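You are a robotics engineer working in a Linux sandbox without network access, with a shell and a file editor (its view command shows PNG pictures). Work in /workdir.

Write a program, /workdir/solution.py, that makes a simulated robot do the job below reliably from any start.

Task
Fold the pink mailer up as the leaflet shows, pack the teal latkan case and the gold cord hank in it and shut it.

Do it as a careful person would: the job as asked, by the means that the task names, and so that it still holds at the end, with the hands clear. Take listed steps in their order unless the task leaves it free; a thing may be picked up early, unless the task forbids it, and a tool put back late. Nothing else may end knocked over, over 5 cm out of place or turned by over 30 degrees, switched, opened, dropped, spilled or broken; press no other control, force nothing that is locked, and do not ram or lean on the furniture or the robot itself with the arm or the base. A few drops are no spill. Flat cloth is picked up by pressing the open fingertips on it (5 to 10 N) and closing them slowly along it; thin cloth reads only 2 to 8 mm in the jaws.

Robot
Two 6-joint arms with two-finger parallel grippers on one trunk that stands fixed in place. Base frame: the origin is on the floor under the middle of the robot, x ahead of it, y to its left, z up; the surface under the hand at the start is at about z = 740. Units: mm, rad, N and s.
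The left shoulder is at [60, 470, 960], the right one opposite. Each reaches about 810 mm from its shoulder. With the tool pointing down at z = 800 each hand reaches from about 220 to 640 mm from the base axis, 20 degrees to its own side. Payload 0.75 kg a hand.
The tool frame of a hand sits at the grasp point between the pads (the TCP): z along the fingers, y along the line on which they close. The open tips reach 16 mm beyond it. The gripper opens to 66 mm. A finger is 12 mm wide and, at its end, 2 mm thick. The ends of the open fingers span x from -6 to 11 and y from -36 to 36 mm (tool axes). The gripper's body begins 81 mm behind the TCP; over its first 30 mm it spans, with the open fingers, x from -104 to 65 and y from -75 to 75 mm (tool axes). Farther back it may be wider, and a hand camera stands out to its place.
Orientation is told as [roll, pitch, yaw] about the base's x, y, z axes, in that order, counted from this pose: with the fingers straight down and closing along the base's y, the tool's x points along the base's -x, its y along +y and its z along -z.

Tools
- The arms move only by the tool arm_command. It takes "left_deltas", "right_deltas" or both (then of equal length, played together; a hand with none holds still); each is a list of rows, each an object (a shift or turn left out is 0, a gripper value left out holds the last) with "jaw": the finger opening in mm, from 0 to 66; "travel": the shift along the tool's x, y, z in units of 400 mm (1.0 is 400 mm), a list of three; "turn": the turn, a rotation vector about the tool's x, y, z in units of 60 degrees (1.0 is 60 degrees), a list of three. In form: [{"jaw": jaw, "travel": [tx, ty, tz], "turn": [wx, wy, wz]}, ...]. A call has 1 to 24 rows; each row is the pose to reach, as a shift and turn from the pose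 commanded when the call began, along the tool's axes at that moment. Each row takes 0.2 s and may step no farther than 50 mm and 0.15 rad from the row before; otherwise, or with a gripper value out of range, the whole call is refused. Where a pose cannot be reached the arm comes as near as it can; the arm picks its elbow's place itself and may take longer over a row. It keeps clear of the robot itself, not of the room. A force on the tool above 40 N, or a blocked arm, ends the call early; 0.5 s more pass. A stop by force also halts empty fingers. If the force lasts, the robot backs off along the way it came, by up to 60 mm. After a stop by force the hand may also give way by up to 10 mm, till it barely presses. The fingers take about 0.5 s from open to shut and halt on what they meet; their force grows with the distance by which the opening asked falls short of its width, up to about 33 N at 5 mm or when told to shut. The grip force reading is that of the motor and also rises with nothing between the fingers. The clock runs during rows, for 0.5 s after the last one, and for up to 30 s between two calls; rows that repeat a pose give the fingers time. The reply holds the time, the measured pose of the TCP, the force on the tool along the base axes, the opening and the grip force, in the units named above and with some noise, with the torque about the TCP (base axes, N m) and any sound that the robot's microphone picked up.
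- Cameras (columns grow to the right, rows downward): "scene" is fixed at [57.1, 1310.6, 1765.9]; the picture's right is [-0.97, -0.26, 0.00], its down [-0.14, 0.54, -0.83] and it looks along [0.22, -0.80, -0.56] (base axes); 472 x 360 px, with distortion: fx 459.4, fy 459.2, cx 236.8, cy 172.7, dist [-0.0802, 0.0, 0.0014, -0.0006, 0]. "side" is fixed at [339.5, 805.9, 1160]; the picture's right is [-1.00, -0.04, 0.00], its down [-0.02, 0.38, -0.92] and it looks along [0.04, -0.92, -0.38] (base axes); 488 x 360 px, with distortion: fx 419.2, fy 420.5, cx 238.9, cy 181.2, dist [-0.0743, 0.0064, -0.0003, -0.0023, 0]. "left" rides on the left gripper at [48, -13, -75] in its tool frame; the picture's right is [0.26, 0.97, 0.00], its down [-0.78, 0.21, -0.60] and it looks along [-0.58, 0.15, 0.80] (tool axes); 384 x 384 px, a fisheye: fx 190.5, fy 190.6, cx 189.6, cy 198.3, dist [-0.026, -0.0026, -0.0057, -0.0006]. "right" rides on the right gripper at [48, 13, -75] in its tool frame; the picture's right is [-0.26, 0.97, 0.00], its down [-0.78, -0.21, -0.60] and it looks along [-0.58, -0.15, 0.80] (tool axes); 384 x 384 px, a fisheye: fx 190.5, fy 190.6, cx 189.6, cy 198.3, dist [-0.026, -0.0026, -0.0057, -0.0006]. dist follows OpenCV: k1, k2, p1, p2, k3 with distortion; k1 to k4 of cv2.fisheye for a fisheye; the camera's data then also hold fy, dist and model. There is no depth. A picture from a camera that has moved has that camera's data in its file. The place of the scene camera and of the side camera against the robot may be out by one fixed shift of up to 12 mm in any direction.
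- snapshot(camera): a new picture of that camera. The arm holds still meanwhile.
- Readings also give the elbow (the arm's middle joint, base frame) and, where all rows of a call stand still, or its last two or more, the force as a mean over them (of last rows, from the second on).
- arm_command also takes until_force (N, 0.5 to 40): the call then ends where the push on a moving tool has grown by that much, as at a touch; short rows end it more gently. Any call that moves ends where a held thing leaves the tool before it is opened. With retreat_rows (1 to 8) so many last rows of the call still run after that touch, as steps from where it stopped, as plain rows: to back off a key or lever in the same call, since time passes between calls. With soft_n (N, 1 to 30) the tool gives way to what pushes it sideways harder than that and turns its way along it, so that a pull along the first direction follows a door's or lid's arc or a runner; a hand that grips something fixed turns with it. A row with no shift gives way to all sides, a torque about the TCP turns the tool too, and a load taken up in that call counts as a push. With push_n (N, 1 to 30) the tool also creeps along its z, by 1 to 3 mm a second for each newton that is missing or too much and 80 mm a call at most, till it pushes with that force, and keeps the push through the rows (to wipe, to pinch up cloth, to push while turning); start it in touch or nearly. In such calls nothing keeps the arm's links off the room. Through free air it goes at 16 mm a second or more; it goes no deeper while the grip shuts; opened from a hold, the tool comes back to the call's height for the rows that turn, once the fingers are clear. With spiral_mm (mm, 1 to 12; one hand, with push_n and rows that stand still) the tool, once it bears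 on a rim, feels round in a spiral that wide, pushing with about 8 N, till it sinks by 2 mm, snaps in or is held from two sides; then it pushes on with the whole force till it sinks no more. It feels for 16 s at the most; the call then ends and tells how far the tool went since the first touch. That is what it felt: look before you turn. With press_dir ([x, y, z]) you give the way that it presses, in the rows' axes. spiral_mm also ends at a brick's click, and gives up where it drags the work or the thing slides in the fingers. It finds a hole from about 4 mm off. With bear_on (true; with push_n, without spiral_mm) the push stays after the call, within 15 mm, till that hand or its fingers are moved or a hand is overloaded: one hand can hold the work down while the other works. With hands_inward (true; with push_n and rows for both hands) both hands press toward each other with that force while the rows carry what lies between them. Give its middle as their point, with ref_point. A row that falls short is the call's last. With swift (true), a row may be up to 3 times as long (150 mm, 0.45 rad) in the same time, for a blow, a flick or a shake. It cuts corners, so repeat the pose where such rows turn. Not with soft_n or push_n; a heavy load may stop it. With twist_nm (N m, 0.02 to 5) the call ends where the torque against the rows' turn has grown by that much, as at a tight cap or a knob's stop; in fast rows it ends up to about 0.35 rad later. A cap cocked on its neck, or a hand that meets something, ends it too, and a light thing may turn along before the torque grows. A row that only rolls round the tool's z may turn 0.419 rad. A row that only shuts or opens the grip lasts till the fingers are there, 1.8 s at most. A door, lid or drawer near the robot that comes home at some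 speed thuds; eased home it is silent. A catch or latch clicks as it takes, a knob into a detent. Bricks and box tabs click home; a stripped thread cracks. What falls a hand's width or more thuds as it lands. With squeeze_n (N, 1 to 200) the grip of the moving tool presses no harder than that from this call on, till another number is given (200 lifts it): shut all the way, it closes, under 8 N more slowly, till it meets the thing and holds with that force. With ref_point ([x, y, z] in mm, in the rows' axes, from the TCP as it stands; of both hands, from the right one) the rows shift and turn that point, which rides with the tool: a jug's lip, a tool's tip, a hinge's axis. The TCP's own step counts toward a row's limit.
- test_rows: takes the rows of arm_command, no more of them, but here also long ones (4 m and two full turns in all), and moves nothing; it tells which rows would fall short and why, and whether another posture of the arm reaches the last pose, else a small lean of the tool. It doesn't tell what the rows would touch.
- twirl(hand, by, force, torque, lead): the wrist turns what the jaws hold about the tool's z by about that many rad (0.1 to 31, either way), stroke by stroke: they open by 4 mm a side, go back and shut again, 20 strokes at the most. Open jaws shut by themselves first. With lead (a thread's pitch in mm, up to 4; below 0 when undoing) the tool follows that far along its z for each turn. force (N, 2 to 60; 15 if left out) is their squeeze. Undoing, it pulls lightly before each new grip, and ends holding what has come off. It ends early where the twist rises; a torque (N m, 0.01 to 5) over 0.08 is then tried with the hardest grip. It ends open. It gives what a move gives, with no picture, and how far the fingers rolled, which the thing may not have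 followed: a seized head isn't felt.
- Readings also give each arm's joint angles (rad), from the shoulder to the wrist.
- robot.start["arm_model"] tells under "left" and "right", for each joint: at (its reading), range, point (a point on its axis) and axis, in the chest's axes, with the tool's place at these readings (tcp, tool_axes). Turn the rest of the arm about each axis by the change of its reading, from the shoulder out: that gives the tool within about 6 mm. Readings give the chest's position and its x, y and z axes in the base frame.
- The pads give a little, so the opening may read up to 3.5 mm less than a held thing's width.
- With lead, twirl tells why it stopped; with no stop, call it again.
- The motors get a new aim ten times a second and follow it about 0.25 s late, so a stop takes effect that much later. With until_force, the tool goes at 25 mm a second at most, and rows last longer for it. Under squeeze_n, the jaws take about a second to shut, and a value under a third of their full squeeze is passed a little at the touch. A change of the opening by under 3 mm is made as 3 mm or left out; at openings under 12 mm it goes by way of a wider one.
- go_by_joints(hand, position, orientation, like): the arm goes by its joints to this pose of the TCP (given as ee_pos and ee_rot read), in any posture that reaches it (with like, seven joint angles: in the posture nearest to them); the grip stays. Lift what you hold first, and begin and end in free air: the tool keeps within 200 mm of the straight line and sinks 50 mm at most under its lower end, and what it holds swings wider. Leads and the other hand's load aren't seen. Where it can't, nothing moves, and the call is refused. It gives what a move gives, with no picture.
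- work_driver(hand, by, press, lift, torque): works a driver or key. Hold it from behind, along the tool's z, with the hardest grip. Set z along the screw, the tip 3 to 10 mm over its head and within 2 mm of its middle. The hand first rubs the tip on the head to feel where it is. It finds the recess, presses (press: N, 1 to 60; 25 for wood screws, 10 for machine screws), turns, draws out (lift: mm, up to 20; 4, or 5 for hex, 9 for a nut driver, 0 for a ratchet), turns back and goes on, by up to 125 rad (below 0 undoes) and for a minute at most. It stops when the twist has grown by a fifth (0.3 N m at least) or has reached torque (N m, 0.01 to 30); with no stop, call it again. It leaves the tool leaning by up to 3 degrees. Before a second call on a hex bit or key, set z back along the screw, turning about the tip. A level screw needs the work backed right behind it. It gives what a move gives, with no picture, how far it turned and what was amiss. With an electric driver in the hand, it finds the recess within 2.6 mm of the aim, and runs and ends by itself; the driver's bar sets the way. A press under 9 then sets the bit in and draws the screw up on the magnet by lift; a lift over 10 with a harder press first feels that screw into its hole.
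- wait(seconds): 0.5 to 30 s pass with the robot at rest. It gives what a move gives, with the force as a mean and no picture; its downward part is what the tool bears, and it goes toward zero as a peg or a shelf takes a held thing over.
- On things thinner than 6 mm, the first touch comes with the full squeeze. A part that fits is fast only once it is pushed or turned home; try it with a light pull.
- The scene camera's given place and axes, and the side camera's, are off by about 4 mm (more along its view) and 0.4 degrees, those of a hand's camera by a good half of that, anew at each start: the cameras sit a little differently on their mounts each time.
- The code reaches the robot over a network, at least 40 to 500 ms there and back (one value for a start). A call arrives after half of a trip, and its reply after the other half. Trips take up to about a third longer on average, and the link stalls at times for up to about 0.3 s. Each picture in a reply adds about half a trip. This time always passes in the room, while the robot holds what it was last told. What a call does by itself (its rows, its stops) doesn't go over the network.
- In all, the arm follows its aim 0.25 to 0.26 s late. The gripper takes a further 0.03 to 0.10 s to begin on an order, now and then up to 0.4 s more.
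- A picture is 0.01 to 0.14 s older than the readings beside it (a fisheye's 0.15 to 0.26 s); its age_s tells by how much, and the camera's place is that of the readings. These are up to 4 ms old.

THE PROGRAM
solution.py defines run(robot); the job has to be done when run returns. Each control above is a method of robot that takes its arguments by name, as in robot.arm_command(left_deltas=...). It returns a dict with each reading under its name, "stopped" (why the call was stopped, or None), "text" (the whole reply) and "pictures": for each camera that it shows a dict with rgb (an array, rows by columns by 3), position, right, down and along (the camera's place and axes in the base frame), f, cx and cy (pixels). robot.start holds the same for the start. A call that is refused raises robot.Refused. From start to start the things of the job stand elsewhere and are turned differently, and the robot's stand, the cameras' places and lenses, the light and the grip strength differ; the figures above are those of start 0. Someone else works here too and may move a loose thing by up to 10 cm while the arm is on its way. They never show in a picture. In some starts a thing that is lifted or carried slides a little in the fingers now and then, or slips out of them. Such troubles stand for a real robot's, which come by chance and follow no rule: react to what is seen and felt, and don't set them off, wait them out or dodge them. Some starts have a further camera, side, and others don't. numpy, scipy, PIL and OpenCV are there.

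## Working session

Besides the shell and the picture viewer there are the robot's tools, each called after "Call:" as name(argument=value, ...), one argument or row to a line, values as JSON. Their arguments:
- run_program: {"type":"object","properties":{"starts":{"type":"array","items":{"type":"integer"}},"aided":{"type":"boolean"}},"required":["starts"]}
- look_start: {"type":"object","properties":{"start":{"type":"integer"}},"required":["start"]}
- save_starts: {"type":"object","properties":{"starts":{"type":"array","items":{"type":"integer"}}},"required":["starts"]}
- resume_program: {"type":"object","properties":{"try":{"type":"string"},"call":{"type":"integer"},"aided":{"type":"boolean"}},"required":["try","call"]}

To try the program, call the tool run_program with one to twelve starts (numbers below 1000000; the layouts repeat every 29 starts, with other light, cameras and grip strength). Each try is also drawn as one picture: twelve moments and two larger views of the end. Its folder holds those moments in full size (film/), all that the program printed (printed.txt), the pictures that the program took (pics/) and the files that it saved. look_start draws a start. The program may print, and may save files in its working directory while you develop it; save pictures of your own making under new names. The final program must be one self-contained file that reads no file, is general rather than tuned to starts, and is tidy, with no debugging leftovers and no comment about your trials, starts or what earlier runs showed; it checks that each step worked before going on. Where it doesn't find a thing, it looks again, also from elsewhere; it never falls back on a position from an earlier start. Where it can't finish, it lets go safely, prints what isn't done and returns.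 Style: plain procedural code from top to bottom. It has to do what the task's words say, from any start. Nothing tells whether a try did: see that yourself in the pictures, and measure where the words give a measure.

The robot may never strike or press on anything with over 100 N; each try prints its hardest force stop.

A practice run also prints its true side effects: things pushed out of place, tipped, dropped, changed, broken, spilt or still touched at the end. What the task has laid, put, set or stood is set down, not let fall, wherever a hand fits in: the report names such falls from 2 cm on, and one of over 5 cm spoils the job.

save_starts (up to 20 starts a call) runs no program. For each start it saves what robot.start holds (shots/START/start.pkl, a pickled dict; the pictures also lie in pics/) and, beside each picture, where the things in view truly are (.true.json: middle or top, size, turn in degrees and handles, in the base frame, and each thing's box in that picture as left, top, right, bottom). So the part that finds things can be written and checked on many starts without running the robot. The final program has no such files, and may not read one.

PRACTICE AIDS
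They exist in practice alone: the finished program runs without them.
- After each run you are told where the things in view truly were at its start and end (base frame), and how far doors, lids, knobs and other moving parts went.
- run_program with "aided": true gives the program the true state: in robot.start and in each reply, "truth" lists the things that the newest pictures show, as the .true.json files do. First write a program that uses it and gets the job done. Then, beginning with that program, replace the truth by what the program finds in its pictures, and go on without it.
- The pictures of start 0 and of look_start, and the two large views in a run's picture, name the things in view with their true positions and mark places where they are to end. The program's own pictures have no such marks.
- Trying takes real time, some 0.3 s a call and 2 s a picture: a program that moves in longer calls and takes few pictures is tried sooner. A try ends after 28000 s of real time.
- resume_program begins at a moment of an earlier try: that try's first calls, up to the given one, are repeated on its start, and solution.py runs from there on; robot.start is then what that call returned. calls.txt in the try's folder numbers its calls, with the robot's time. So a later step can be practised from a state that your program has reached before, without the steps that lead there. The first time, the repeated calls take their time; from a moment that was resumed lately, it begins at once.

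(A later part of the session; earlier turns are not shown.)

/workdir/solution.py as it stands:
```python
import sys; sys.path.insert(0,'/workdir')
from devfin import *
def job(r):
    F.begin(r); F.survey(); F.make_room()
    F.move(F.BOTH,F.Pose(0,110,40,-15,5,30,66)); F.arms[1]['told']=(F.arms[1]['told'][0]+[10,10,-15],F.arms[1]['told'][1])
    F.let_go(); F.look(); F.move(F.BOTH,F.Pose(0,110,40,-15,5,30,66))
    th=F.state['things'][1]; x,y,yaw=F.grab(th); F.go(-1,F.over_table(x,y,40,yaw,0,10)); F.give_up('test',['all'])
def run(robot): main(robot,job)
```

```bash
cd /workdir && cat fin/[abcd].py > fin/final.py && cp fin/final.py solution.py && wc solution.py && python -m pyflakes solution.py; python -c "import ast;ast.parse(open('solution.py').read())"
```

```text
 2084 11177 89486 solution.py
python3.13: No module named pyflakes
```

```bash
cd /workdir && cat fin/a.py
```

```text
"""Fold the flat pink mailer into a box, pack the case and the hank in it and shut it.

The mailer is known as a sheet of hinged panels. Its place and its fold angles are measured by
laying this model on the pictures of the two hand cameras. Each step is checked in that way, the
side walls also by the clicks of their tabs, and is repeated where it has not worked. Card springs
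back, so each crease is bent well past its angle and held there for a while.

Lengths are in mm and forces in N. Angles are in degrees, except those of the joints and the turn
of the mailer on the table. The mailer's frame starts on the table under the middle of its base:
u points to the lid, v to the left and z up. The steps are written for the left hand and mirrored
for the right one.
"""
import re
from collections import namedtuple
from contextlib import suppress
from itertools import product

import cv2
import numpy as np
from scipy.spatial.transform import Rotation

LEFT, RIGHT, BOTH = 1, -1, 0
SIDES = (LEFT, RIGHT)
HAND = {LEFT: 'left', RIGHT: 'right'}

state = {}  # the robot, its last readings and what is known of the mailer and the things
arms = {}   # for each side: the arm's model, its calibration and what it was last told


class Trouble(Exception):
    """A step has gone wrong, and may be tried again."""


class Failed(Exception):
    """The job cannot be finished."""


# ---------------------------------------------------------------------------------------------
# Geometry

def rotation(vector):
    return Rotation.from_rotvec(vector).as_matrix()


def rotation_vector(matrix):
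    return Rotation.from_matrix(matrix).as_rotvec()


def turned(x=0, y=0, z=0):
    """The rotation whose vector is given in degrees."""
    return rotation(np.radians([x, y, z]))


def ray(degrees):
    """The unit vector of the plane at this angle."""
    return np.array([np.cos(np.radians(degrees)), np.sin(np.radians(degrees))])


def unit(vectors):
    return vectors / (np.linalg.norm(vectors, axis=-1, keepdims=True) + 1e-9)


def dot(a, b):
    return (a * b).sum(-1)


# ---------------------------------------------------------------------------------------------
# The arms

DOWN = np.diag([-1., 1, -1])                                 # tool axes, fingers straight down
JOINTS = [0, 1, 3, 4, 5, 6]                                  # the readings that are real joints
SAG = np.array([0, 18, 5.5, 0, .5, 0]) / 1e3                 # rad that a joint sinks by its load
FRICTION = np.array([4.5, 16, 11.5, 7, 7, 6]) / 1e3          # rad that it stays behind its aim
COMPLIANCE = np.array([5.9, 4.9, 3.0, 15, 6.2, 40]) / 1e6    # rad that it gives for each N mm
STAND_FRONT, STAND_TOP = 180, 833                            # x and z of the robot's stand
HAND_CORNERS = np.array([(x, side * y, z) for side in SIDES for x, y, z in (
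    (65, 27, -68), (32, 38, -45), (30, 60, -81), (-30, 60, -81), (-104, 24, -83))])

# A waypoint of the TCP in the base frame, with the opening (None keeps it), the longest step on
# the way to it and the force that the hand is to exert there.
Way = namedtuple('Way', 'point axes jaw step push', defaults=(None, 25, np.zeros(3)))


def call(tool, **arguments):
    """Use a tool of the robot, keep its readings and count the clicks that it hears."""
    reply = getattr(state['robot'], tool)(**arguments)
    state['reading'] = reply
    state['clicks'] += sum(line.count('click') for line in reply['text'].split('\n')
                           if line.startswith('heard'))
    return reply


def wait(seconds):
    call('wait', seconds=seconds)


def joints(side):
    return np.array(state['reading'][HAND[side] + '_joint angles'])[JOINTS]


def opening(side):
    return state['reading'][HAND[side] + '_grip_width']


def forward(arm, q):
    """The tool's place, its axes and its Jacobian at the joint angles q."""
    turn, shift, axes, pivots = np.eye(3), np.zeros(3), [], []
    for axis, pivot, change in zip(arm['axes'], arm['pivots'], q - arm['at']):
        axes.append(turn @ axis)
        pivots.append(turn @ pivot + shift)
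        joint = rotation(axis * change)
        shift = shift + turn @ (pivot - joint @ pivot)
        turn = turn @ joint
    point = turn @ arm['tcp'] + shift
    jacobian = np.vstack([np.cross(axes, point - np.array(pivots)).T, np.array(axes).T])
    return point, turn @ arm['tool'], jacobian


def tool_pose(arm, q):
    return forward(arm, q)[:2]


def inverse(arm, point, axes, q):
    """The joint angles near q that give this pose of the tool, and whether they reach it."""
    q = np.array(q, float)
    for _ in range(50):
        now, now_axes, jacobian = forward(arm, q)
        error = np.r_[(point - now) / 300, rotation_vector(axes @ now_axes.T)]
        if np.abs(error).max() < 1e-6:
            break
        jacobian[:3] /= 300
        change = np.linalg.solve(jacobian.T @ jacobian + 1e-5 * np.eye(6), jacobian.T @ error)
        q += change * min(1, .3 / np.abs(change).max())
    return q, np.abs(error).max() < 1e-3


def solve(arm, point, axes, margin):
    """The joint readings for a true pose, and whether it is reached within the joints' ranges."""
    q, reached = inverse(arm, point, axes, arm['q'] + arm['offset'])
    q = q - arm['offset']
    low, high = arm['range'].T
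    return q, reached and (q > low + margin).all() and (q < high - margin).all()


def reachable(side, way, wrist_bend=.3):
    """Whether the hand gets there with a bent elbow and wrist, clear of the robot's stand."""
    q, reached = solve(arms[side], way.point, way.axes, .05)
    x, _, z = (way.point + HAND_CORNERS @ way.axes.T).T
    clear = np.maximum(x - STAND_FRONT, z - STAND_TOP).min() > 8
    return reached and clear and q[2] > .45 and abs(q[4]) > wrist_bend


def where(side):
    """The true pose of the tool by the readings."""
    return Way(*tool_pose(arms[side], joints(side) + arms[side]['offset']))


def aim(side):
    """The true pose that the tool was last sent to."""
    return Way(*tool_pose(arms[side], arms[side]['q'] + arms[side]['offset']))


def set_up_arm(side):
    start = state['robot'].start
    model, camera = start['arm_model'][HAND[side]], start['pictures'][HAND[side]]
    chest = np.array([0, 0, 960.])
    axes = np.array(model['axis'])[JOINTS]
    arm = dict(at=np.array(model['at'])[JOINTS], range=np.array(model['range'])[JOINTS],
               axes=axes / np.linalg.norm(axes, axis=1, keepdims=True),
               pivots=np.array(model['point'])[JOINTS] + chest, tcp=np.array(model['tcp']) + chest,
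               tool=Rotation.from_matrix(np.array(model['tool_axes']).T).as_matrix())
    point, axes = tool_pose(arm, arm['at'])
    view = Rotation.from_matrix(np.array([camera[k] for k in ('right', 'down', 'along')]).T)
    mount = axes.T @ (np.array(camera['position']) - point), axes.T @ view.as_matrix()
    arm.update(given_mount=mount, correction=np.zeros(12), offset=np.zeros(6),
               q=arm['at'].copy(), home=arm['at'].copy(), told=(point, axes), goal=(point, axes),
               jaw=66., push=np.zeros(3), bend=np.zeros(6), heading=np.zeros(6))
    arms[side] = arm


def go_by_joints(side, point, axes, **options):
    """Command a pose outright, not as a shift from the one commanded before."""
    call('go_by_joints', hand=HAND[side], position=point.tolist(),
         orientation=Rotation.from_matrix(axes @ DOWN.T).as_euler('xyz').tolist(), **options)
    arms[side].update(told=(point, axes), goal=(point, axes))


def go_home(side):
    arm, point = arms[side], np.array([350., side * 200, 900])
    go_by_joints(side, point, DOWN)
    arm['q'] = arm['home'] = inverse(arm, point, DOWN, arm['q'])[0]


def route(side, ways):
    """Straight lines in small steps from the present aim through these waypoints."""
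    last, path = aim(side)._replace(push=arms[side]['push']), []
    for way in ways:
        shift, more = way.point - last.point, way.push - last.push
        turn = rotation_vector(last.axes.T @ way.axes)
        count = 1 + int(max(np.linalg.norm(shift) / way.step, np.linalg.norm(turn) / .1,
                            np.linalg.norm(more) / 6))
        for share in np.arange(1, count + 1) / count:
            path.append(Way(last.point + shift * share, last.axes @ rotation(turn * share),
                            way.jaw, push=last.push + more * share))
        last = way
    return path


def commands_for(arm, path):
    """What to command so that the soft arm truly follows the path and pushes as it says."""
    commands = []
    for way in path:
        q, reached = solve(arm, way.point, way.axes, .02)
        if not reached or q[2] < .3:
            raise Trouble('a pose is out of reach')
        bend = COMPLIANCE * (way.push @ forward(arm, q)[2][:3])
        heading = np.clip(arm['heading'] + (q + bend - arm['q'] - arm['bend']) / .002, -1, 1)
        arm.update(q=q, bend=bend, heading=heading, push=way.push)
        if way.jaw is not None:
            arm['jaw'] = way.jaw
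        commands.append(Way(*tool_pose(arm, q + bend - SAG + FRICTION * heading), arm['jaw']))
    return commands


def split_into_rows(commands, first):
    """Both hands' commands from the first on as rows, and how many are done after each row."""
    rows, done = {side: [] for side in SIDES}, []
    last = {side: Way(*arms[side]['told']) for side in SIDES}
    for index in range(first, len(commands[LEFT])):
        goal = {side: commands[side][index] for side in SIDES}
        shift = {side: goal[side].point - last[side].point for side in SIDES}
        turn = {side: rotation_vector(last[side].axes.T @ goal[side].axes) for side in SIDES}
        count = 1 + int(max(max(np.linalg.norm(shift[side]) / 48, np.linalg.norm(turn[side]) / .145)
                            for side in SIDES))
        for side, share in product(SIDES, np.arange(1, count + 1) / count):
            rows[side].append(Way(last[side].point + shift[side] * share,
                                  last[side].axes @ rotation(turn[side] * share), goal[side].jaw))
        done += [index] * (count - 1) + [index + 1]
        last = goal
    return rows, done


def send(rows, **options):
    for side in SIDES:
        point, axes = arms[side]['told']
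        options[HAND[side] + '_deltas'] = [
            dict(jaw=float(row.jaw), travel=(axes.T @ (row.point - point) / 400).tolist(),
                 turn=(rotation_vector(axes.T @ row.axes) / (np.pi / 3)).tolist())
            for row in rows[side]]
        arms[side]['told'] = rows[side][-1][:2]
    return call('arm_command', **options)


def why_halted(reply):
    """Why the hands have not got to the end of their rows, or None."""
    if reply['stopped']:
        return reply['stopped'].split(' (the readings')[0]
    if 'out of reach' in reply['text']:
        return 'a row has fallen short'
    for side in SIDES:
        if np.linalg.norm(reply[HAND[side] + '_ee_pos'] - arms[side]['told'][0]) > 60:
            return f'the {HAND[side]} hand is not where it was sent'
    return None


def play(paths, **options):
    """Run the paths, one for each side that moves, together. A stop raises Trouble."""
    length = max(len(path) for path in paths.values())
    planned, commands = {side: dict(arms[side]) for side in SIDES}, {}
    for side, arm in planned.items():
        if side in paths:
            commands[side] = commands_for(arm, (paths[side] + paths[side][-1:] * length)[:length])
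        else:
            commands[side] = [Way(*arm['goal'], arm['jaw'])] * length
    for side in SIDES:
        arms[side].update(planned[side], goal=commands[side][-1][:2])
    first = 0
    while first < length:
        rows, done = split_into_rows(commands, first)
        size = int(np.ceil(len(done) / np.ceil(len(done) / 24)))
        stop = why_halted(send({side: rows[side][:size] for side in SIDES}, **options))
        if not stop:
            first = done[size - 1]
            continue
        for side in SIDES:
            arms[side]['told'] = tool_pose(arms[side], joints(side) - SAG)
        if 'left the tool' in stop:  # card slides off the fingertips in the course of a fold
            row = int(re.search(r'row (\d+)', stop)[1])
            first = min(done[row - 3] if row > 2 else first, length - 1)
            continue
        for side in SIDES:
            arms[side].update(q=joints(side), goal=arms[side]['told'], jaw=rows[side][0].jaw,
                              push=np.zeros(3), bend=np.zeros(6))
        raise Trouble(stop)


def go(side, *ways, **options):
    play({side: route(side, ways)}, **options)


def go_both(left, right):
    play({LEFT: route(LEFT, left), RIGHT: route(RIGHT, right)})
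```

Call:
run_program(
  starts=[118,119,120,122,123,124,125,126,127,128,129,144],
  aided=false,
)

```text
start 118: the program ran to its end; ended at 1201 s after 527 calls; force stops 0; side effects: none; picture: runs/102_start118/film.png
truly, at the start (base frame, mm): pink mailer middle [277.0, -65.0, 741.0], turned -115.0 degrees; teal latkan case middle [296.0, 221.0, 749.0], turned -13.0 degrees; pink mailer inside top [281.0, -67.0, 743.0], turned -115.0 degrees; gold cord hank middle [355.0, -385.0, 748.0], turned 179.0 degrees; pink mailer right lid wing middle [390.0, -236.0, 741.0], turned to 0.0 degrees (shut 90.0, open 0.0); pink mailer tuck flap middle [510.0, -176.0, 741.0], turned to -0.0 degrees (shut 90.0, open 0.0); pink mailer left outer wall middle [331.0, 47.0, 741.0], turned to -0.0 degrees (shut 90.0, open 0.0); pink mailer lid middle [435.0, -140.0, 741.0], turned to -0.0 degrees (shut 90.0, open 0.0); pink mailer right back ear middle [306.0, -206.0, 741.0], turned to 0.0 degrees (shut 90.0, open 0.0); pink mailer left wall top middle [346.0, 79.0, 741.0], turned to 0.0 degrees (shut 90.0, open 0.0); pink mailer left back ear middle [405.0, 1.0, 741.0], turned to 0.0 degrees (shut 90.0, open 0.0); pink mailer left inner wall middle [361.0, 110.0, 741.0], turned to 0.0 degrees (shut 90.0, open 0.0); pink mailer left front ear middle [248.0, 76.0, 741.0], turned to -0.0 degrees (shut 90.0, open 0.0); pink mailer back wall middle [357.0, -103.0, 741.0], turned to -0.0 degrees (shut 90.0, open 0.0); pink mailer left lid wing middle [480.0, -45.0, 741.0], turned to 0.0 degrees (shut 90.0, open 0.0); pink mailer front wall middle [198.0, -28.0, 741.0], turned to 0.0 degrees (shut 90.0, open 0.0)
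truly, at the end (base frame, mm): pink mailer middle [363.0, 3.0, 741.0], turned -95.0 degrees; teal latkan case middle [386.0, 2.0, 752.0], turned -4.0 degrees; pink mailer inside top [367.0, 3.0, 743.0], turned -95.0 degrees; gold cord hank middle [379.0, -5.0, 769.0], turned 175.0 degrees; pink mailer left wall top middle [371.0, 93.0, 805.0], turned to 88.8 degrees (shut 90.0, open 0.0); pink mailer right wall top middle [355.0, -87.0, 805.0], turned to 88.7 degrees (shut 90.0, open 0.0); pink mailer left outer wall middle [371.0, 96.0, 773.0], turned to 89.6 degrees (shut 90.0, open 0.0); pink mailer right outer wall middle [355.0, -90.0, 773.0], turned to 89.6 degrees (shut 90.0, open 0.0); pink mailer left lid wing middle [371.0, 84.0, 779.0], turned to 92.4 degrees (shut 90.0, open 0.0); pink mailer right lid wing middle [357.0, -78.0, 779.0], turned to 91.2 degrees (shut 90.0, open 0.0); pink mailer left front ear middle [339.0, 96.0, 772.0], turned to 89.5 degrees (shut 90.0, open 0.0); pink mailer right front ear middle [323.0, -84.0, 772.0], turned to 89.5 degrees (shut 90.0, open 0.0); pink mailer left inner wall middle [370.0, 89.0, 774.0], turned to 91.1 degrees (shut 90.0, open 0.0); pink mailer right inner wall middle [355.0, -83.0, 774.0], turned to 90.7 degrees (shut 90.0, open 0.0); pink mailer left back ear middle [401.0, 90.0, 771.0], turned to 89.5 degrees (shut 90.0, open 0.0); pink mailer right back ear middle [386.0, -89.0, 771.0], turned to 89.5 degrees (shut 90.0, open 0.0)
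truly, parts that move: pink mailer right lid wing turns from 90 (shut) to 0 (open) degrees: 0 at the start, -0.2 to 152.7 on the way, 91.2 at the end; pink mailer tuck flap turns from 90 (shut) to 0 (open) degrees: -0 at the start, -1 to 122.7 on the way, 88.5 at the end; pink mailer left outer wall turns from 90 (shut) to 0 (open) degrees: -0 at the start, -0 to 90.4 on the way, 89.6 at the end; pink mailer lid turns from 90 (shut) to 0 (open) degrees: -0 at the start, -5.1 to 91.2 on the way, 91.1 at the end; pink mailer right back ear turns from 90 (shut) to 0 (open) degrees: 0 at the start, 0 to 172 on the way, 89.5 at the end; pink mailer left wall top turns from 90 (shut) to 0 (open) degrees: 0 at the start, -1.1 to 126.4 on the way, 88.8 at the end; pink mailer left back ear turns from 90 (shut) to 0 (open) degrees: 0 at the start, 0 to 172 on the way, 89.5 at the end; pink mailer left inner wall turns from 90 (shut) to 0 (open) degrees: 0 at the start, -1 to 110.8 on the way, 91.1 at the end
The mailer is folded, packed and shut.

start 119: the program ran to its end; ended at 1162 s after 574 calls; force stops 1, the hardest at 40 N; side effects: none; picture: runs/102_start119/film.png
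truly, at the start (base frame, mm): pink mailer middle [346.0, -70.0, 741.0], turned -112.0 degrees; teal latkan case middle [324.0, 218.0, 749.0], turned 84.0 degrees; pink mailer inside top [350.0, -71.0, 743.0], turned -112.0 degrees; gold cord hank middle [282.0, -408.0, 748.0], turned 111.0 degrees; pink mailer left front ear middle [309.0, 69.0, 741.0], turned to -0.0 degrees (shut 90.0, open 0.0); pink mailer left outer wall middle [393.0, 46.0, 741.0], turned to -0.0 degrees (shut 90.0, open 0.0); pink mailer left wall top middle [406.0, 79.0, 741.0], turned to 0.0 degrees (shut 90.0, open 0.0); pink mailer left inner wall middle [419.0, 110.0, 741.0], turned to 0.0 degrees (shut 90.0, open 0.0); pink mailer front wall middle [265.0, -37.0, 741.0], turned to 0.0 degrees (shut 90.0, open 0.0); pink mailer left back ear middle [470.0, 5.0, 741.0], turned to 0.0 degrees (shut 90.0, open 0.0); pink mailer back wall middle [428.0, -103.0, 741.0], turned to -0.0 degrees (shut 90.0, open 0.0); pink mailer right inner wall middle [274.0, -250.0, 741.0], turned to 0.0 degrees (shut 90.0, open 0.0); pink mailer right back ear middle [384.0, -209.0, 741.0], turned to 0.0 degrees (shut 90.0, open 0.0); pink mailer right wall top middle [287.0, -218.0, 741.0], turned to 0.0 degrees (shut 90.0, open 0.0); pink mailer right lid wing middle [469.0, -233.0, 741.0], turned to 0.0 degrees (shut 90.0, open 0.0); pink mailer right outer wall middle [300.0, -186.0, 741.0], turned to -0.0 degrees (shut 90.0, open 0.0)
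truly, at the end (base frame, mm): pink mailer middle [362.0, 6.0, 741.0], turned -92.0 degrees; teal latkan case middle [387.0, 7.0, 752.0], turned -2.0 degrees; pink mailer inside top [366.0, 6.0, 743.0], turned -92.0 degrees; gold cord hank middle [383.0, 5.0, 769.0], turned 180.0 degrees; pink mailer right wall top middle [360.0, -84.0, 805.0], turned to 89.2 degrees (shut 90.0, open 0.0); pink mailer left wall top middle [365.0, 96.0, 804.0], turned to 94.1 degrees (shut 90.0, open 0.0); pink mailer right outer wall middle [360.0, -88.0, 773.0], turned to 89.6 degrees (shut 90.0, open 0.0); pink mailer right lid wing middle [361.0, -75.0, 779.0], turned to 92.9 degrees (shut 90.0, open 0.0); pink mailer right front ear middle [328.0, -83.0, 772.0], turned to 89.5 degrees (shut 90.0, open 0.0); pink mailer left outer wall middle [365.0, 99.0, 773.0], turned to 89.6 degrees (shut 90.0, open 0.0); pink mailer left lid wing middle [365.0, 89.0, 779.0], turned to 88.3 degrees (shut 90.0, open 0.0); pink mailer right inner wall middle [360.0, -80.0, 774.0], turned to 90.2 degrees (shut 90.0, open 0.0); pink mailer left front ear middle [333.0, 97.0, 772.0], turned to 89.5 degrees (shut 90.0, open 0.0); pink mailer left inner wall middle [364.0, 93.0, 773.0], turned to 85.9 degrees (shut 90.0, open 0.0); pink mailer right back ear middle [390.0, -85.0, 771.0], turned to 89.5 degrees (shut 90.0, open 0.0); pink mailer left back ear middle [395.0, 95.0, 771.0], turned to 89.5 degrees (shut 90.0, open 0.0)
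truly, parts that move: pink mailer left front ear turns from 90 (shut) to 0 (open) degrees: -0 at the start, -11.5 to 147.4 on the way, 89.5 at the end; pink mailer left outer wall turns from 90 (shut) to 0 (open) degrees: -0 at the start, -0 to 90.5 on the way, 89.6 at the end; pink mailer left wall top turns from 90 (shut) to 0 (open) degrees: 0 at the start, -1.3 to 125.5 on the way, 94.1 at the end; pink mailer left inner wall turns from 90 (shut) to 0 (open) degrees: 0 at the start, -10.5 to 111.1 on the way, 85.9 at the end; pink mailer front wall turns from 90 (shut) to 0 (open) degrees: 0 at the start, 0 to 140.4 on the way, 89.2 at the end; pink mailer left back ear turns from 90 (shut) to 0 (open) degrees: 0 at the start, 0 to 172 on the way, 89.5 at the end; pink mailer back wall turns from 90 (shut) to 0 (open) degrees: -0 at the start, -0 to 91.2 on the way, 91.2 at the end; pink mailer right inner wall turns from 90 (shut) to 0 (open) degrees: 0 at the start, -2.2 to 108.7 on the way, 90.2 at the end
So far the hands are not gauged: stopped in row 10 (right hand): the force on the tool passed its limit at 40 N.
The mailer is folded, packed and shut.

start 120: the program ran to its end; ended at 1104 s after 519 calls; force stops 0; side effects: none; picture: runs/102_start120/film.png
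truly, at the start (base frame, mm): pink mailer middle [328.0, 98.0, 741.0], turned -129.0 degrees; teal latkan case middle [436.0, 383.0, 749.0], turned 130.0 degrees; pink mailer inside top [331.0, 96.0, 743.0], turned -129.0 degrees; gold cord hank middle [342.0, -243.0, 748.0], turned -75.0 degrees; pink mailer right back ear middle [322.0, -45.0, 741.0], turned to 0.0 degrees (shut 90.0, open 0.0); pink mailer right lid wing middle [397.0, -94.0, 741.0], turned to 0.0 degrees (shut 90.0, open 0.0); pink mailer right outer wall middle [249.0, 1.0, 741.0], turned to -0.0 degrees (shut 90.0, open 0.0); pink mailer back wall middle [396.0, 43.0, 741.0], turned to -0.0 degrees (shut 90.0, open 0.0); pink mailer right wall top middle [227.0, -26.0, 741.0], turned to -0.0 degrees (shut 90.0, open 0.0); pink mailer lid middle [463.0, -12.0, 741.0], turned to -0.0 degrees (shut 90.0, open 0.0); pink mailer right inner wall middle [205.0, -52.0, 741.0], turned to 0.0 degrees (shut 90.0, open 0.0); pink mailer left wall top middle [429.0, 222.0, 741.0], turned to 0.0 degrees (shut 90.0, open 0.0); pink mailer left inner wall middle [450.0, 249.0, 741.0], turned to 0.0 degrees (shut 90.0, open 0.0); pink mailer tuck flap middle [527.0, -64.0, 741.0], turned to -0.0 degrees (shut 90.0, open 0.0); pink mailer left front ear middle [333.0, 242.0, 741.0], turned to -0.0 degrees (shut 90.0, open 0.0); pink mailer left outer wall middle [407.0, 195.0, 741.0], turned to -0.0 degrees (shut 90.0, open 0.0)
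truly, at the end (base frame, mm): pink mailer middle [366.0, -4.0, 742.0], turned -95.0 degrees; teal latkan case middle [388.0, -5.0, 752.0], turned -6.0 degrees; pink mailer inside top [370.0, -4.0, 743.0], turned -95.0 degrees; gold cord hank middle [384.0, -8.0, 769.0], turned -5.0 degrees; pink mailer left wall top middle [373.0, 86.0, 805.0], turned to 89.7 degrees (shut 90.0, open 0.0); pink mailer right wall top middle [358.0, -94.0, 804.0], turned to 94.8 degrees (shut 90.0, open 0.0); pink mailer left outer wall middle [373.0, 89.0, 773.0], turned to 89.6 degrees (shut 90.0, open 0.0); pink mailer left lid wing middle [373.0, 76.0, 779.0], turned to 93.4 degrees (shut 90.0, open 0.0); pink mailer right outer wall middle [358.0, -97.0, 773.0], turned to 89.6 degrees (shut 90.0, open 0.0); pink mailer left front ear middle [341.0, 88.0, 772.0], turned to 89.5 degrees (shut 90.0, open 0.0); pink mailer left inner wall middle [373.0, 83.0, 774.0], turned to 90.3 degrees (shut 90.0, open 0.0); pink mailer right lid wing middle [360.0, -85.0, 779.0], turned to 92.4 degrees (shut 90.0, open 0.0); pink mailer right front ear middle [327.0, -91.0, 772.0], turned to 89.5 degrees (shut 90.0, open 0.0); pink mailer right inner wall middle [359.0, -90.0, 773.0], turned to 84.5 degrees (shut 90.0, open 0.0); pink mailer left back ear middle [404.0, 83.0, 771.0], turned to 89.5 degrees (shut 90.0, open 0.0); pink mailer right back ear middle [389.0, -96.0, 771.0], turned to 89.5 degrees (shut 90.0, open 0.0)
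truly, parts that move: pink mailer right back ear turns from 90 (shut) to 0 (open) degrees: 0 at the start, 0 to 172 on the way, 89.5 at the end; pink mailer right lid wing turns from 90 (shut) to 0 (open) degrees: 0 at the start, -0.4 to 154.7 on the way, 92.4 at the end; pink mailer right outer wall turns from 90 (shut) to 0 (open) degrees: -0 at the start, -0 to 90.4 on the way, 89.6 at the end; pink mailer back wall turns from 90 (shut) to 0 (open) degrees: -0 at the start, -0 to 91 on the way, 91 at the end; pink mailer right wall top turns from 90 (shut) to 0 (open) degrees: -0 at the start, -1.3 to 128.2 on the way, 94.8 at the end; pink mailer lid turns from 90 (shut) to 0 (open) degrees: -0 at the start, -4.9 to 91.5 on the way, 91.3 at the end; pink mailer right inner wall turns from 90 (shut) to 0 (open) degrees: 0 at the start, -8 to 108.2 on the way, 84.5 at the end; pink mailer left wall top turns from 90 (shut) to 0 (open) degrees: 0 at the start, -1 to 127 on the way, 89.7 at the end
The mailer is folded, packed and shut.

start 122: the program ran to its end; ended at 1130 s after 531 calls; force stops 0; side effects: none; picture: runs/102_start122/film.png
truly, at the start (base frame, mm): pink mailer middle [325.0, -1.0, 741.0], turned -60.0 degrees; teal latkan case middle [412.0, 377.0, 749.0], turned 67.0 degrees; pink mailer inside top [329.0, 1.0, 743.0], turned -60.0 degrees; gold cord hank middle [389.0, -270.0, 748.0], turned -93.0 degrees; pink mailer left lid wing middle [423.0, 179.0, 741.0], turned to 0.0 degrees (shut 90.0, open 0.0); pink mailer left back ear middle [342.0, 142.0, 741.0], turned to 0.0 degrees (shut 90.0, open 0.0); pink mailer left wall top middle [244.0, 137.0, 741.0], turned to 0.0 degrees (shut 90.0, open 0.0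); pink mailer left inner wall middle [227.0, 167.0, 741.0], turned to 0.0 degrees (shut 90.0, open 0.0); pink mailer left outer wall middle [262.0, 107.0, 741.0], turned to -0.0 degrees (shut 90.0, open 0.0); pink mailer right front ear middle [309.0, -144.0, 741.0], turned to -0.0 degrees (shut 90.0, open 0.0); pink mailer right outer wall middle [389.0, -108.0, 741.0], turned to -0.0 degrees (shut 90.0, open 0.0); pink mailer right wall top middle [407.0, -138.0, 741.0], turned to 0.0 degrees (shut 90.0, open 0.0); pink mailer lid middle [476.0, 88.0, 741.0], turned to -0.0 degrees (shut 90.0, open 0.0); pink mailer back wall middle [401.0, 44.0, 741.0], turned to -0.0 degrees (shut 90.0, open 0.0); pink mailer right inner wall middle [424.0, -168.0, 741.0], turned to 0.0 degrees (shut 90.0, open 0.0); pink mailer front wall middle [250.0, -45.0, 741.0], turned to 0.0 degrees (shut 90.0, open 0.0)
truly, at the end (base frame, mm): pink mailer middle [372.0, -3.0, 742.0], turned -91.0 degrees; teal latkan case middle [394.0, -2.0, 752.0], turned 1.0 degrees; pink mailer inside top [376.0, -3.0, 743.0], turned -91.0 degrees; gold cord hank middle [389.0, -5.0, 769.0], turned -2.0 degrees; pink mailer right wall top middle [370.0, -93.0, 804.0], turned to 94.9 degrees (shut 90.0, open 0.0); pink mailer left wall top middle [373.0, 87.0, 804.0], turned to 93.2 degrees (shut 90.0, open 0.0); pink mailer right outer wall middle [370.0, -97.0, 773.0], turned to 89.6 degrees (shut 90.0, open 0.0); pink mailer left outer wall middle [373.0, 90.0, 773.0], turned to 89.6 degrees (shut 90.0, open 0.0); pink mailer right lid wing middle [371.0, -84.0, 779.0], turned to 92.9 degrees (shut 90.0, open 0.0); pink mailer right front ear middle [339.0, -93.0, 772.0], turned to 89.5 degrees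 (shut 90.0, open 0.0); pink mailer left lid wing middle [374.0, 78.0, 779.0], turned to 91.3 degrees (shut 90.0, open 0.0); pink mailer left front ear middle [341.0, 87.0, 772.0], turned to 89.5 degrees (shut 90.0, open 0.0); pink mailer right inner wall middle [370.0, -90.0, 773.0], turned to 84.8 degrees (shut 90.0, open 0.0); pink mailer left inner wall middle [373.0, 84.0, 773.0], turned to 87.1 degrees (shut 90.0, open 0.0); pink mailer right back ear middle [401.0, -94.0, 771.0], turned to 89.5 degrees (shut 90.0, open 0.0); pink mailer left back ear middle [404.0, 86.0, 771.0], turned to 89.5 degrees (shut 90.0, open 0.0)
truly, parts that move: pink mailer left lid wing turns from 90 (shut) to 0 (open) degrees: 0 at the start, -1.4 to 153.1 on the way, 91.3 at the end; pink mailer left back ear turns from 90 (shut) to 0 (open) degrees: 0 at the start, 0 to 172 on the way, 89.5 at the end; pink mailer left wall top turns from 90 (shut) to 0 (open) degrees: 0 at the start, -0.7 to 126.2 on the way, 93.2 at the end; pink mailer left inner wall turns from 90 (shut) to 0 (open) degrees: 0 at the start, -11.7 to 110.6 on the way, 87.1 at the end; pink mailer left outer wall turns from 90 (shut) to 0 (open) degrees: -0 at the start, -0 to 90.4 on the way, 89.6 at the end; pink mailer right front ear turns from 90 (shut) to 0 (open) degrees: -0 at the start, -13.9 to 147.9 on the way, 89.5 at the end; pink mailer right outer wall turns from 90 (shut) to 0 (open) degrees: -0 at the start, -0 to 90.4 on the way, 89.6 at the end; pink mailer right wall top turns from 90 (shut) to 0 (open) degrees: 0 at the start, -1 to 126.8 on the way, 94.9 at the end
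The mailer is folded, packed and shut.

start 123: the program ran to its end; ended at 1075 s after 511 calls; force stops 0; side effects: none; picture: runs/102_start123/film.png
truly, at the start (base frame, mm): pink mailer middle [373.0, -51.0, 741.0], turned -123.0 degrees; teal latkan case middle [414.0, 326.0, 749.0], turned -144.0 degrees; pink mailer inside top [376.0, -53.0, 743.0], turned -123.0 degrees; gold cord hank middle [385.0, -330.0, 748.0], turned 133.0 degrees; pink mailer left front ear middle [361.0, 93.0, 741.0], turned to -0.0 degrees (shut 90.0, open 0.0); pink mailer right outer wall middle [305.0, -156.0, 741.0], turned to -0.0 degrees (shut 90.0, open 0.0); pink mailer right wall top middle [287.0, -185.0, 741.0], turned to 0.0 degrees (shut 90.0, open 0.0); pink mailer left outer wall middle [440.0, 55.0, 741.0], turned to -0.0 degrees (shut 90.0, open 0.0); pink mailer left wall top middle [459.0, 84.0, 741.0], turned to 0.0 degrees (shut 90.0, open 0.0); pink mailer right back ear middle [384.0, -194.0, 741.0], turned to 0.0 degrees (shut 90.0, open 0.0); pink mailer right front ear middle [238.0, -101.0, 741.0], turned to -0.0 degrees (shut 90.0, open 0.0); pink mailer left inner wall middle [477.0, 113.0, 741.0], turned to 0.0 degrees (shut 90.0, open 0.0); pink mailer front wall middle [299.0, -3.0, 741.0], turned to 0.0 degrees (shut 90.0, open 0.0); pink mailer right inner wall middle [268.0, -214.0, 741.0], turned to 0.0 degrees (shut 90.0, open 0.0); pink mailer back wall middle [447.0, -98.0, 741.0], turned to -0.0 degrees (shut 90.0, open 0.0); pink mailer right lid wing middle [463.0, -233.0, 741.0], turned to 0.0 degrees (shut 90.0, open 0.0)
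truly, at the end (base frame, mm): pink mailer middle [372.0, -6.0, 741.0], turned -89.0 degrees; teal latkan case middle [394.0, -2.0, 752.0], turned -179.0 degrees; pink mailer inside top [376.0, -6.0, 743.0], turned -89.0 degrees; gold cord hank middle [390.0, -9.0, 769.0], turned 179.0 degrees; pink mailer left wall top middle [371.0, 84.0, 804.0], turned to 91.9 degrees (shut 90.0, open 0.0); pink mailer right wall top middle [373.0, -96.0, 804.0], turned to 94.8 degrees (shut 90.0, open 0.0); pink mailer left outer wall middle [371.0, 88.0, 773.0], turned to 89.6 degrees (shut 90.0, open 0.0); pink mailer left lid wing middle [372.0, 76.0, 779.0], turned to 89.6 degrees (shut 90.0, open 0.0); pink mailer right outer wall middle [373.0, -99.0, 773.0], turned to 89.6 degrees (shut 90.0, open 0.0); pink mailer left front ear middle [339.0, 84.0, 772.0], turned to 89.5 degrees (shut 90.0, open 0.0); pink mailer left inner wall middle [371.0, 81.0, 773.0], turned to 88.4 degrees (shut 90.0, open 0.0); pink mailer right lid wing middle [374.0, -86.0, 779.0], turned to 94.1 degrees (shut 90.0, open 0.0); pink mailer right inner wall middle [373.0, -93.0, 773.0], turned to 85.3 degrees (shut 90.0, open 0.0); pink mailer left back ear middle [402.0, 85.0, 771.0], turned to 89.5 degrees (shut 90.0, open 0.0); pink mailer right back ear middle [404.0, -95.0, 771.0], turned to 89.5 degrees (shut 90.0, open 0.0); pink mailer lid middle [372.0, -6.0, 802.0], turned to 91.2 degrees (shut 90.0, open 0.0)
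truly, parts that move: pink mailer left front ear turns from 90 (shut) to 0 (open) degrees: -0 at the start, -8.7 to 148.3 on the way, 89.5 at the end; pink mailer right outer wall turns from 90 (shut) to 0 (open) degrees: -0 at the start, -0 to 90.4 on the way, 89.6 at the end; pink mailer right wall top turns from 90 (shut) to 0 (open) degrees: 0 at the start, -1 to 130.3 on the way, 94.8 at the end; pink mailer left outer wall turns from 90 (shut) to 0 (open) degrees: -0 at the start, -0 to 90.4 on the way, 89.6 at the end; pink mailer left wall top turns from 90 (shut) to 0 (open) degrees: 0 at the start, -0.8 to 129.7 on the way, 91.9 at the end; pink mailer right back ear turns from 90 (shut) to 0 (open) degrees: 0 at the start, 0 to 172 on the way, 89.5 at the end; pink mailer right front ear turns from 90 (shut) to 0 (open) degrees: -0 at the start, -8.7 to 150.1 on the way, 89.5 at the end; pink mailer left inner wall turns from 90 (shut) to 0 (open) degrees: 0 at the start, -11.4 to 110.7 on the way, 88.4 at the end
The mailer is folded, packed and shut.

start 124: the program ran to its end; ended at 1223 s after 549 calls; force stops 0; side effects: gold cord hank was let fall 3 cm into its place; picture: runs/102_start124/film.png
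truly, at the start (base frame, mm): pink mailer middle [328.0, 90.0, 741.0], turned -57.0 degrees; teal latkan case middle [362.0, 410.0, 749.0], turned -111.0 degrees; pink mailer inside top [331.0, 92.0, 743.0], turned -57.0 degrees; gold cord hank middle [302.0, -224.0, 748.0], turned -73.0 degrees; pink mailer left lid wing middle [418.0, 273.0, 741.0], turned to 0.0 degrees (shut 90.0, open 0.0); pink mailer lid middle [474.0, 185.0, 741.0], turned to -0.0 degrees (shut 90.0, open 0.0); pink mailer tuck flap middle [544.0, 230.0, 741.0], turned to -0.0 degrees (shut 90.0, open 0.0); pink mailer left back ear middle [338.0, 234.0, 741.0], turned to 0.0 degrees (shut 90.0, open 0.0); pink mailer right front ear middle [317.0, -53.0, 741.0], turned to -0.0 degrees (shut 90.0, open 0.0); pink mailer back wall middle [402.0, 138.0, 741.0], turned to -0.0 degrees (shut 90.0, open 0.0); pink mailer front wall middle [254.0, 43.0, 741.0], turned to 0.0 degrees (shut 90.0, open 0.0); pink mailer right outer wall middle [395.0, -15.0, 741.0], turned to -0.0 degrees (shut 90.0, open 0.0); pink mailer right wall top middle [414.0, -44.0, 741.0], turned to 0.0 degrees (shut 90.0, open 0.0); pink mailer right inner wall middle [433.0, -73.0, 741.0], turned to 0.0 degrees (shut 90.0, open 0.0); pink mailer left outer wall middle [260.0, 195.0, 741.0], turned to -0.0 degrees (shut 90.0, open 0.0); pink mailer right lid wing middle [532.0, 96.0, 741.0], turned to 0.0 degrees (shut 90.0, open 0.0)
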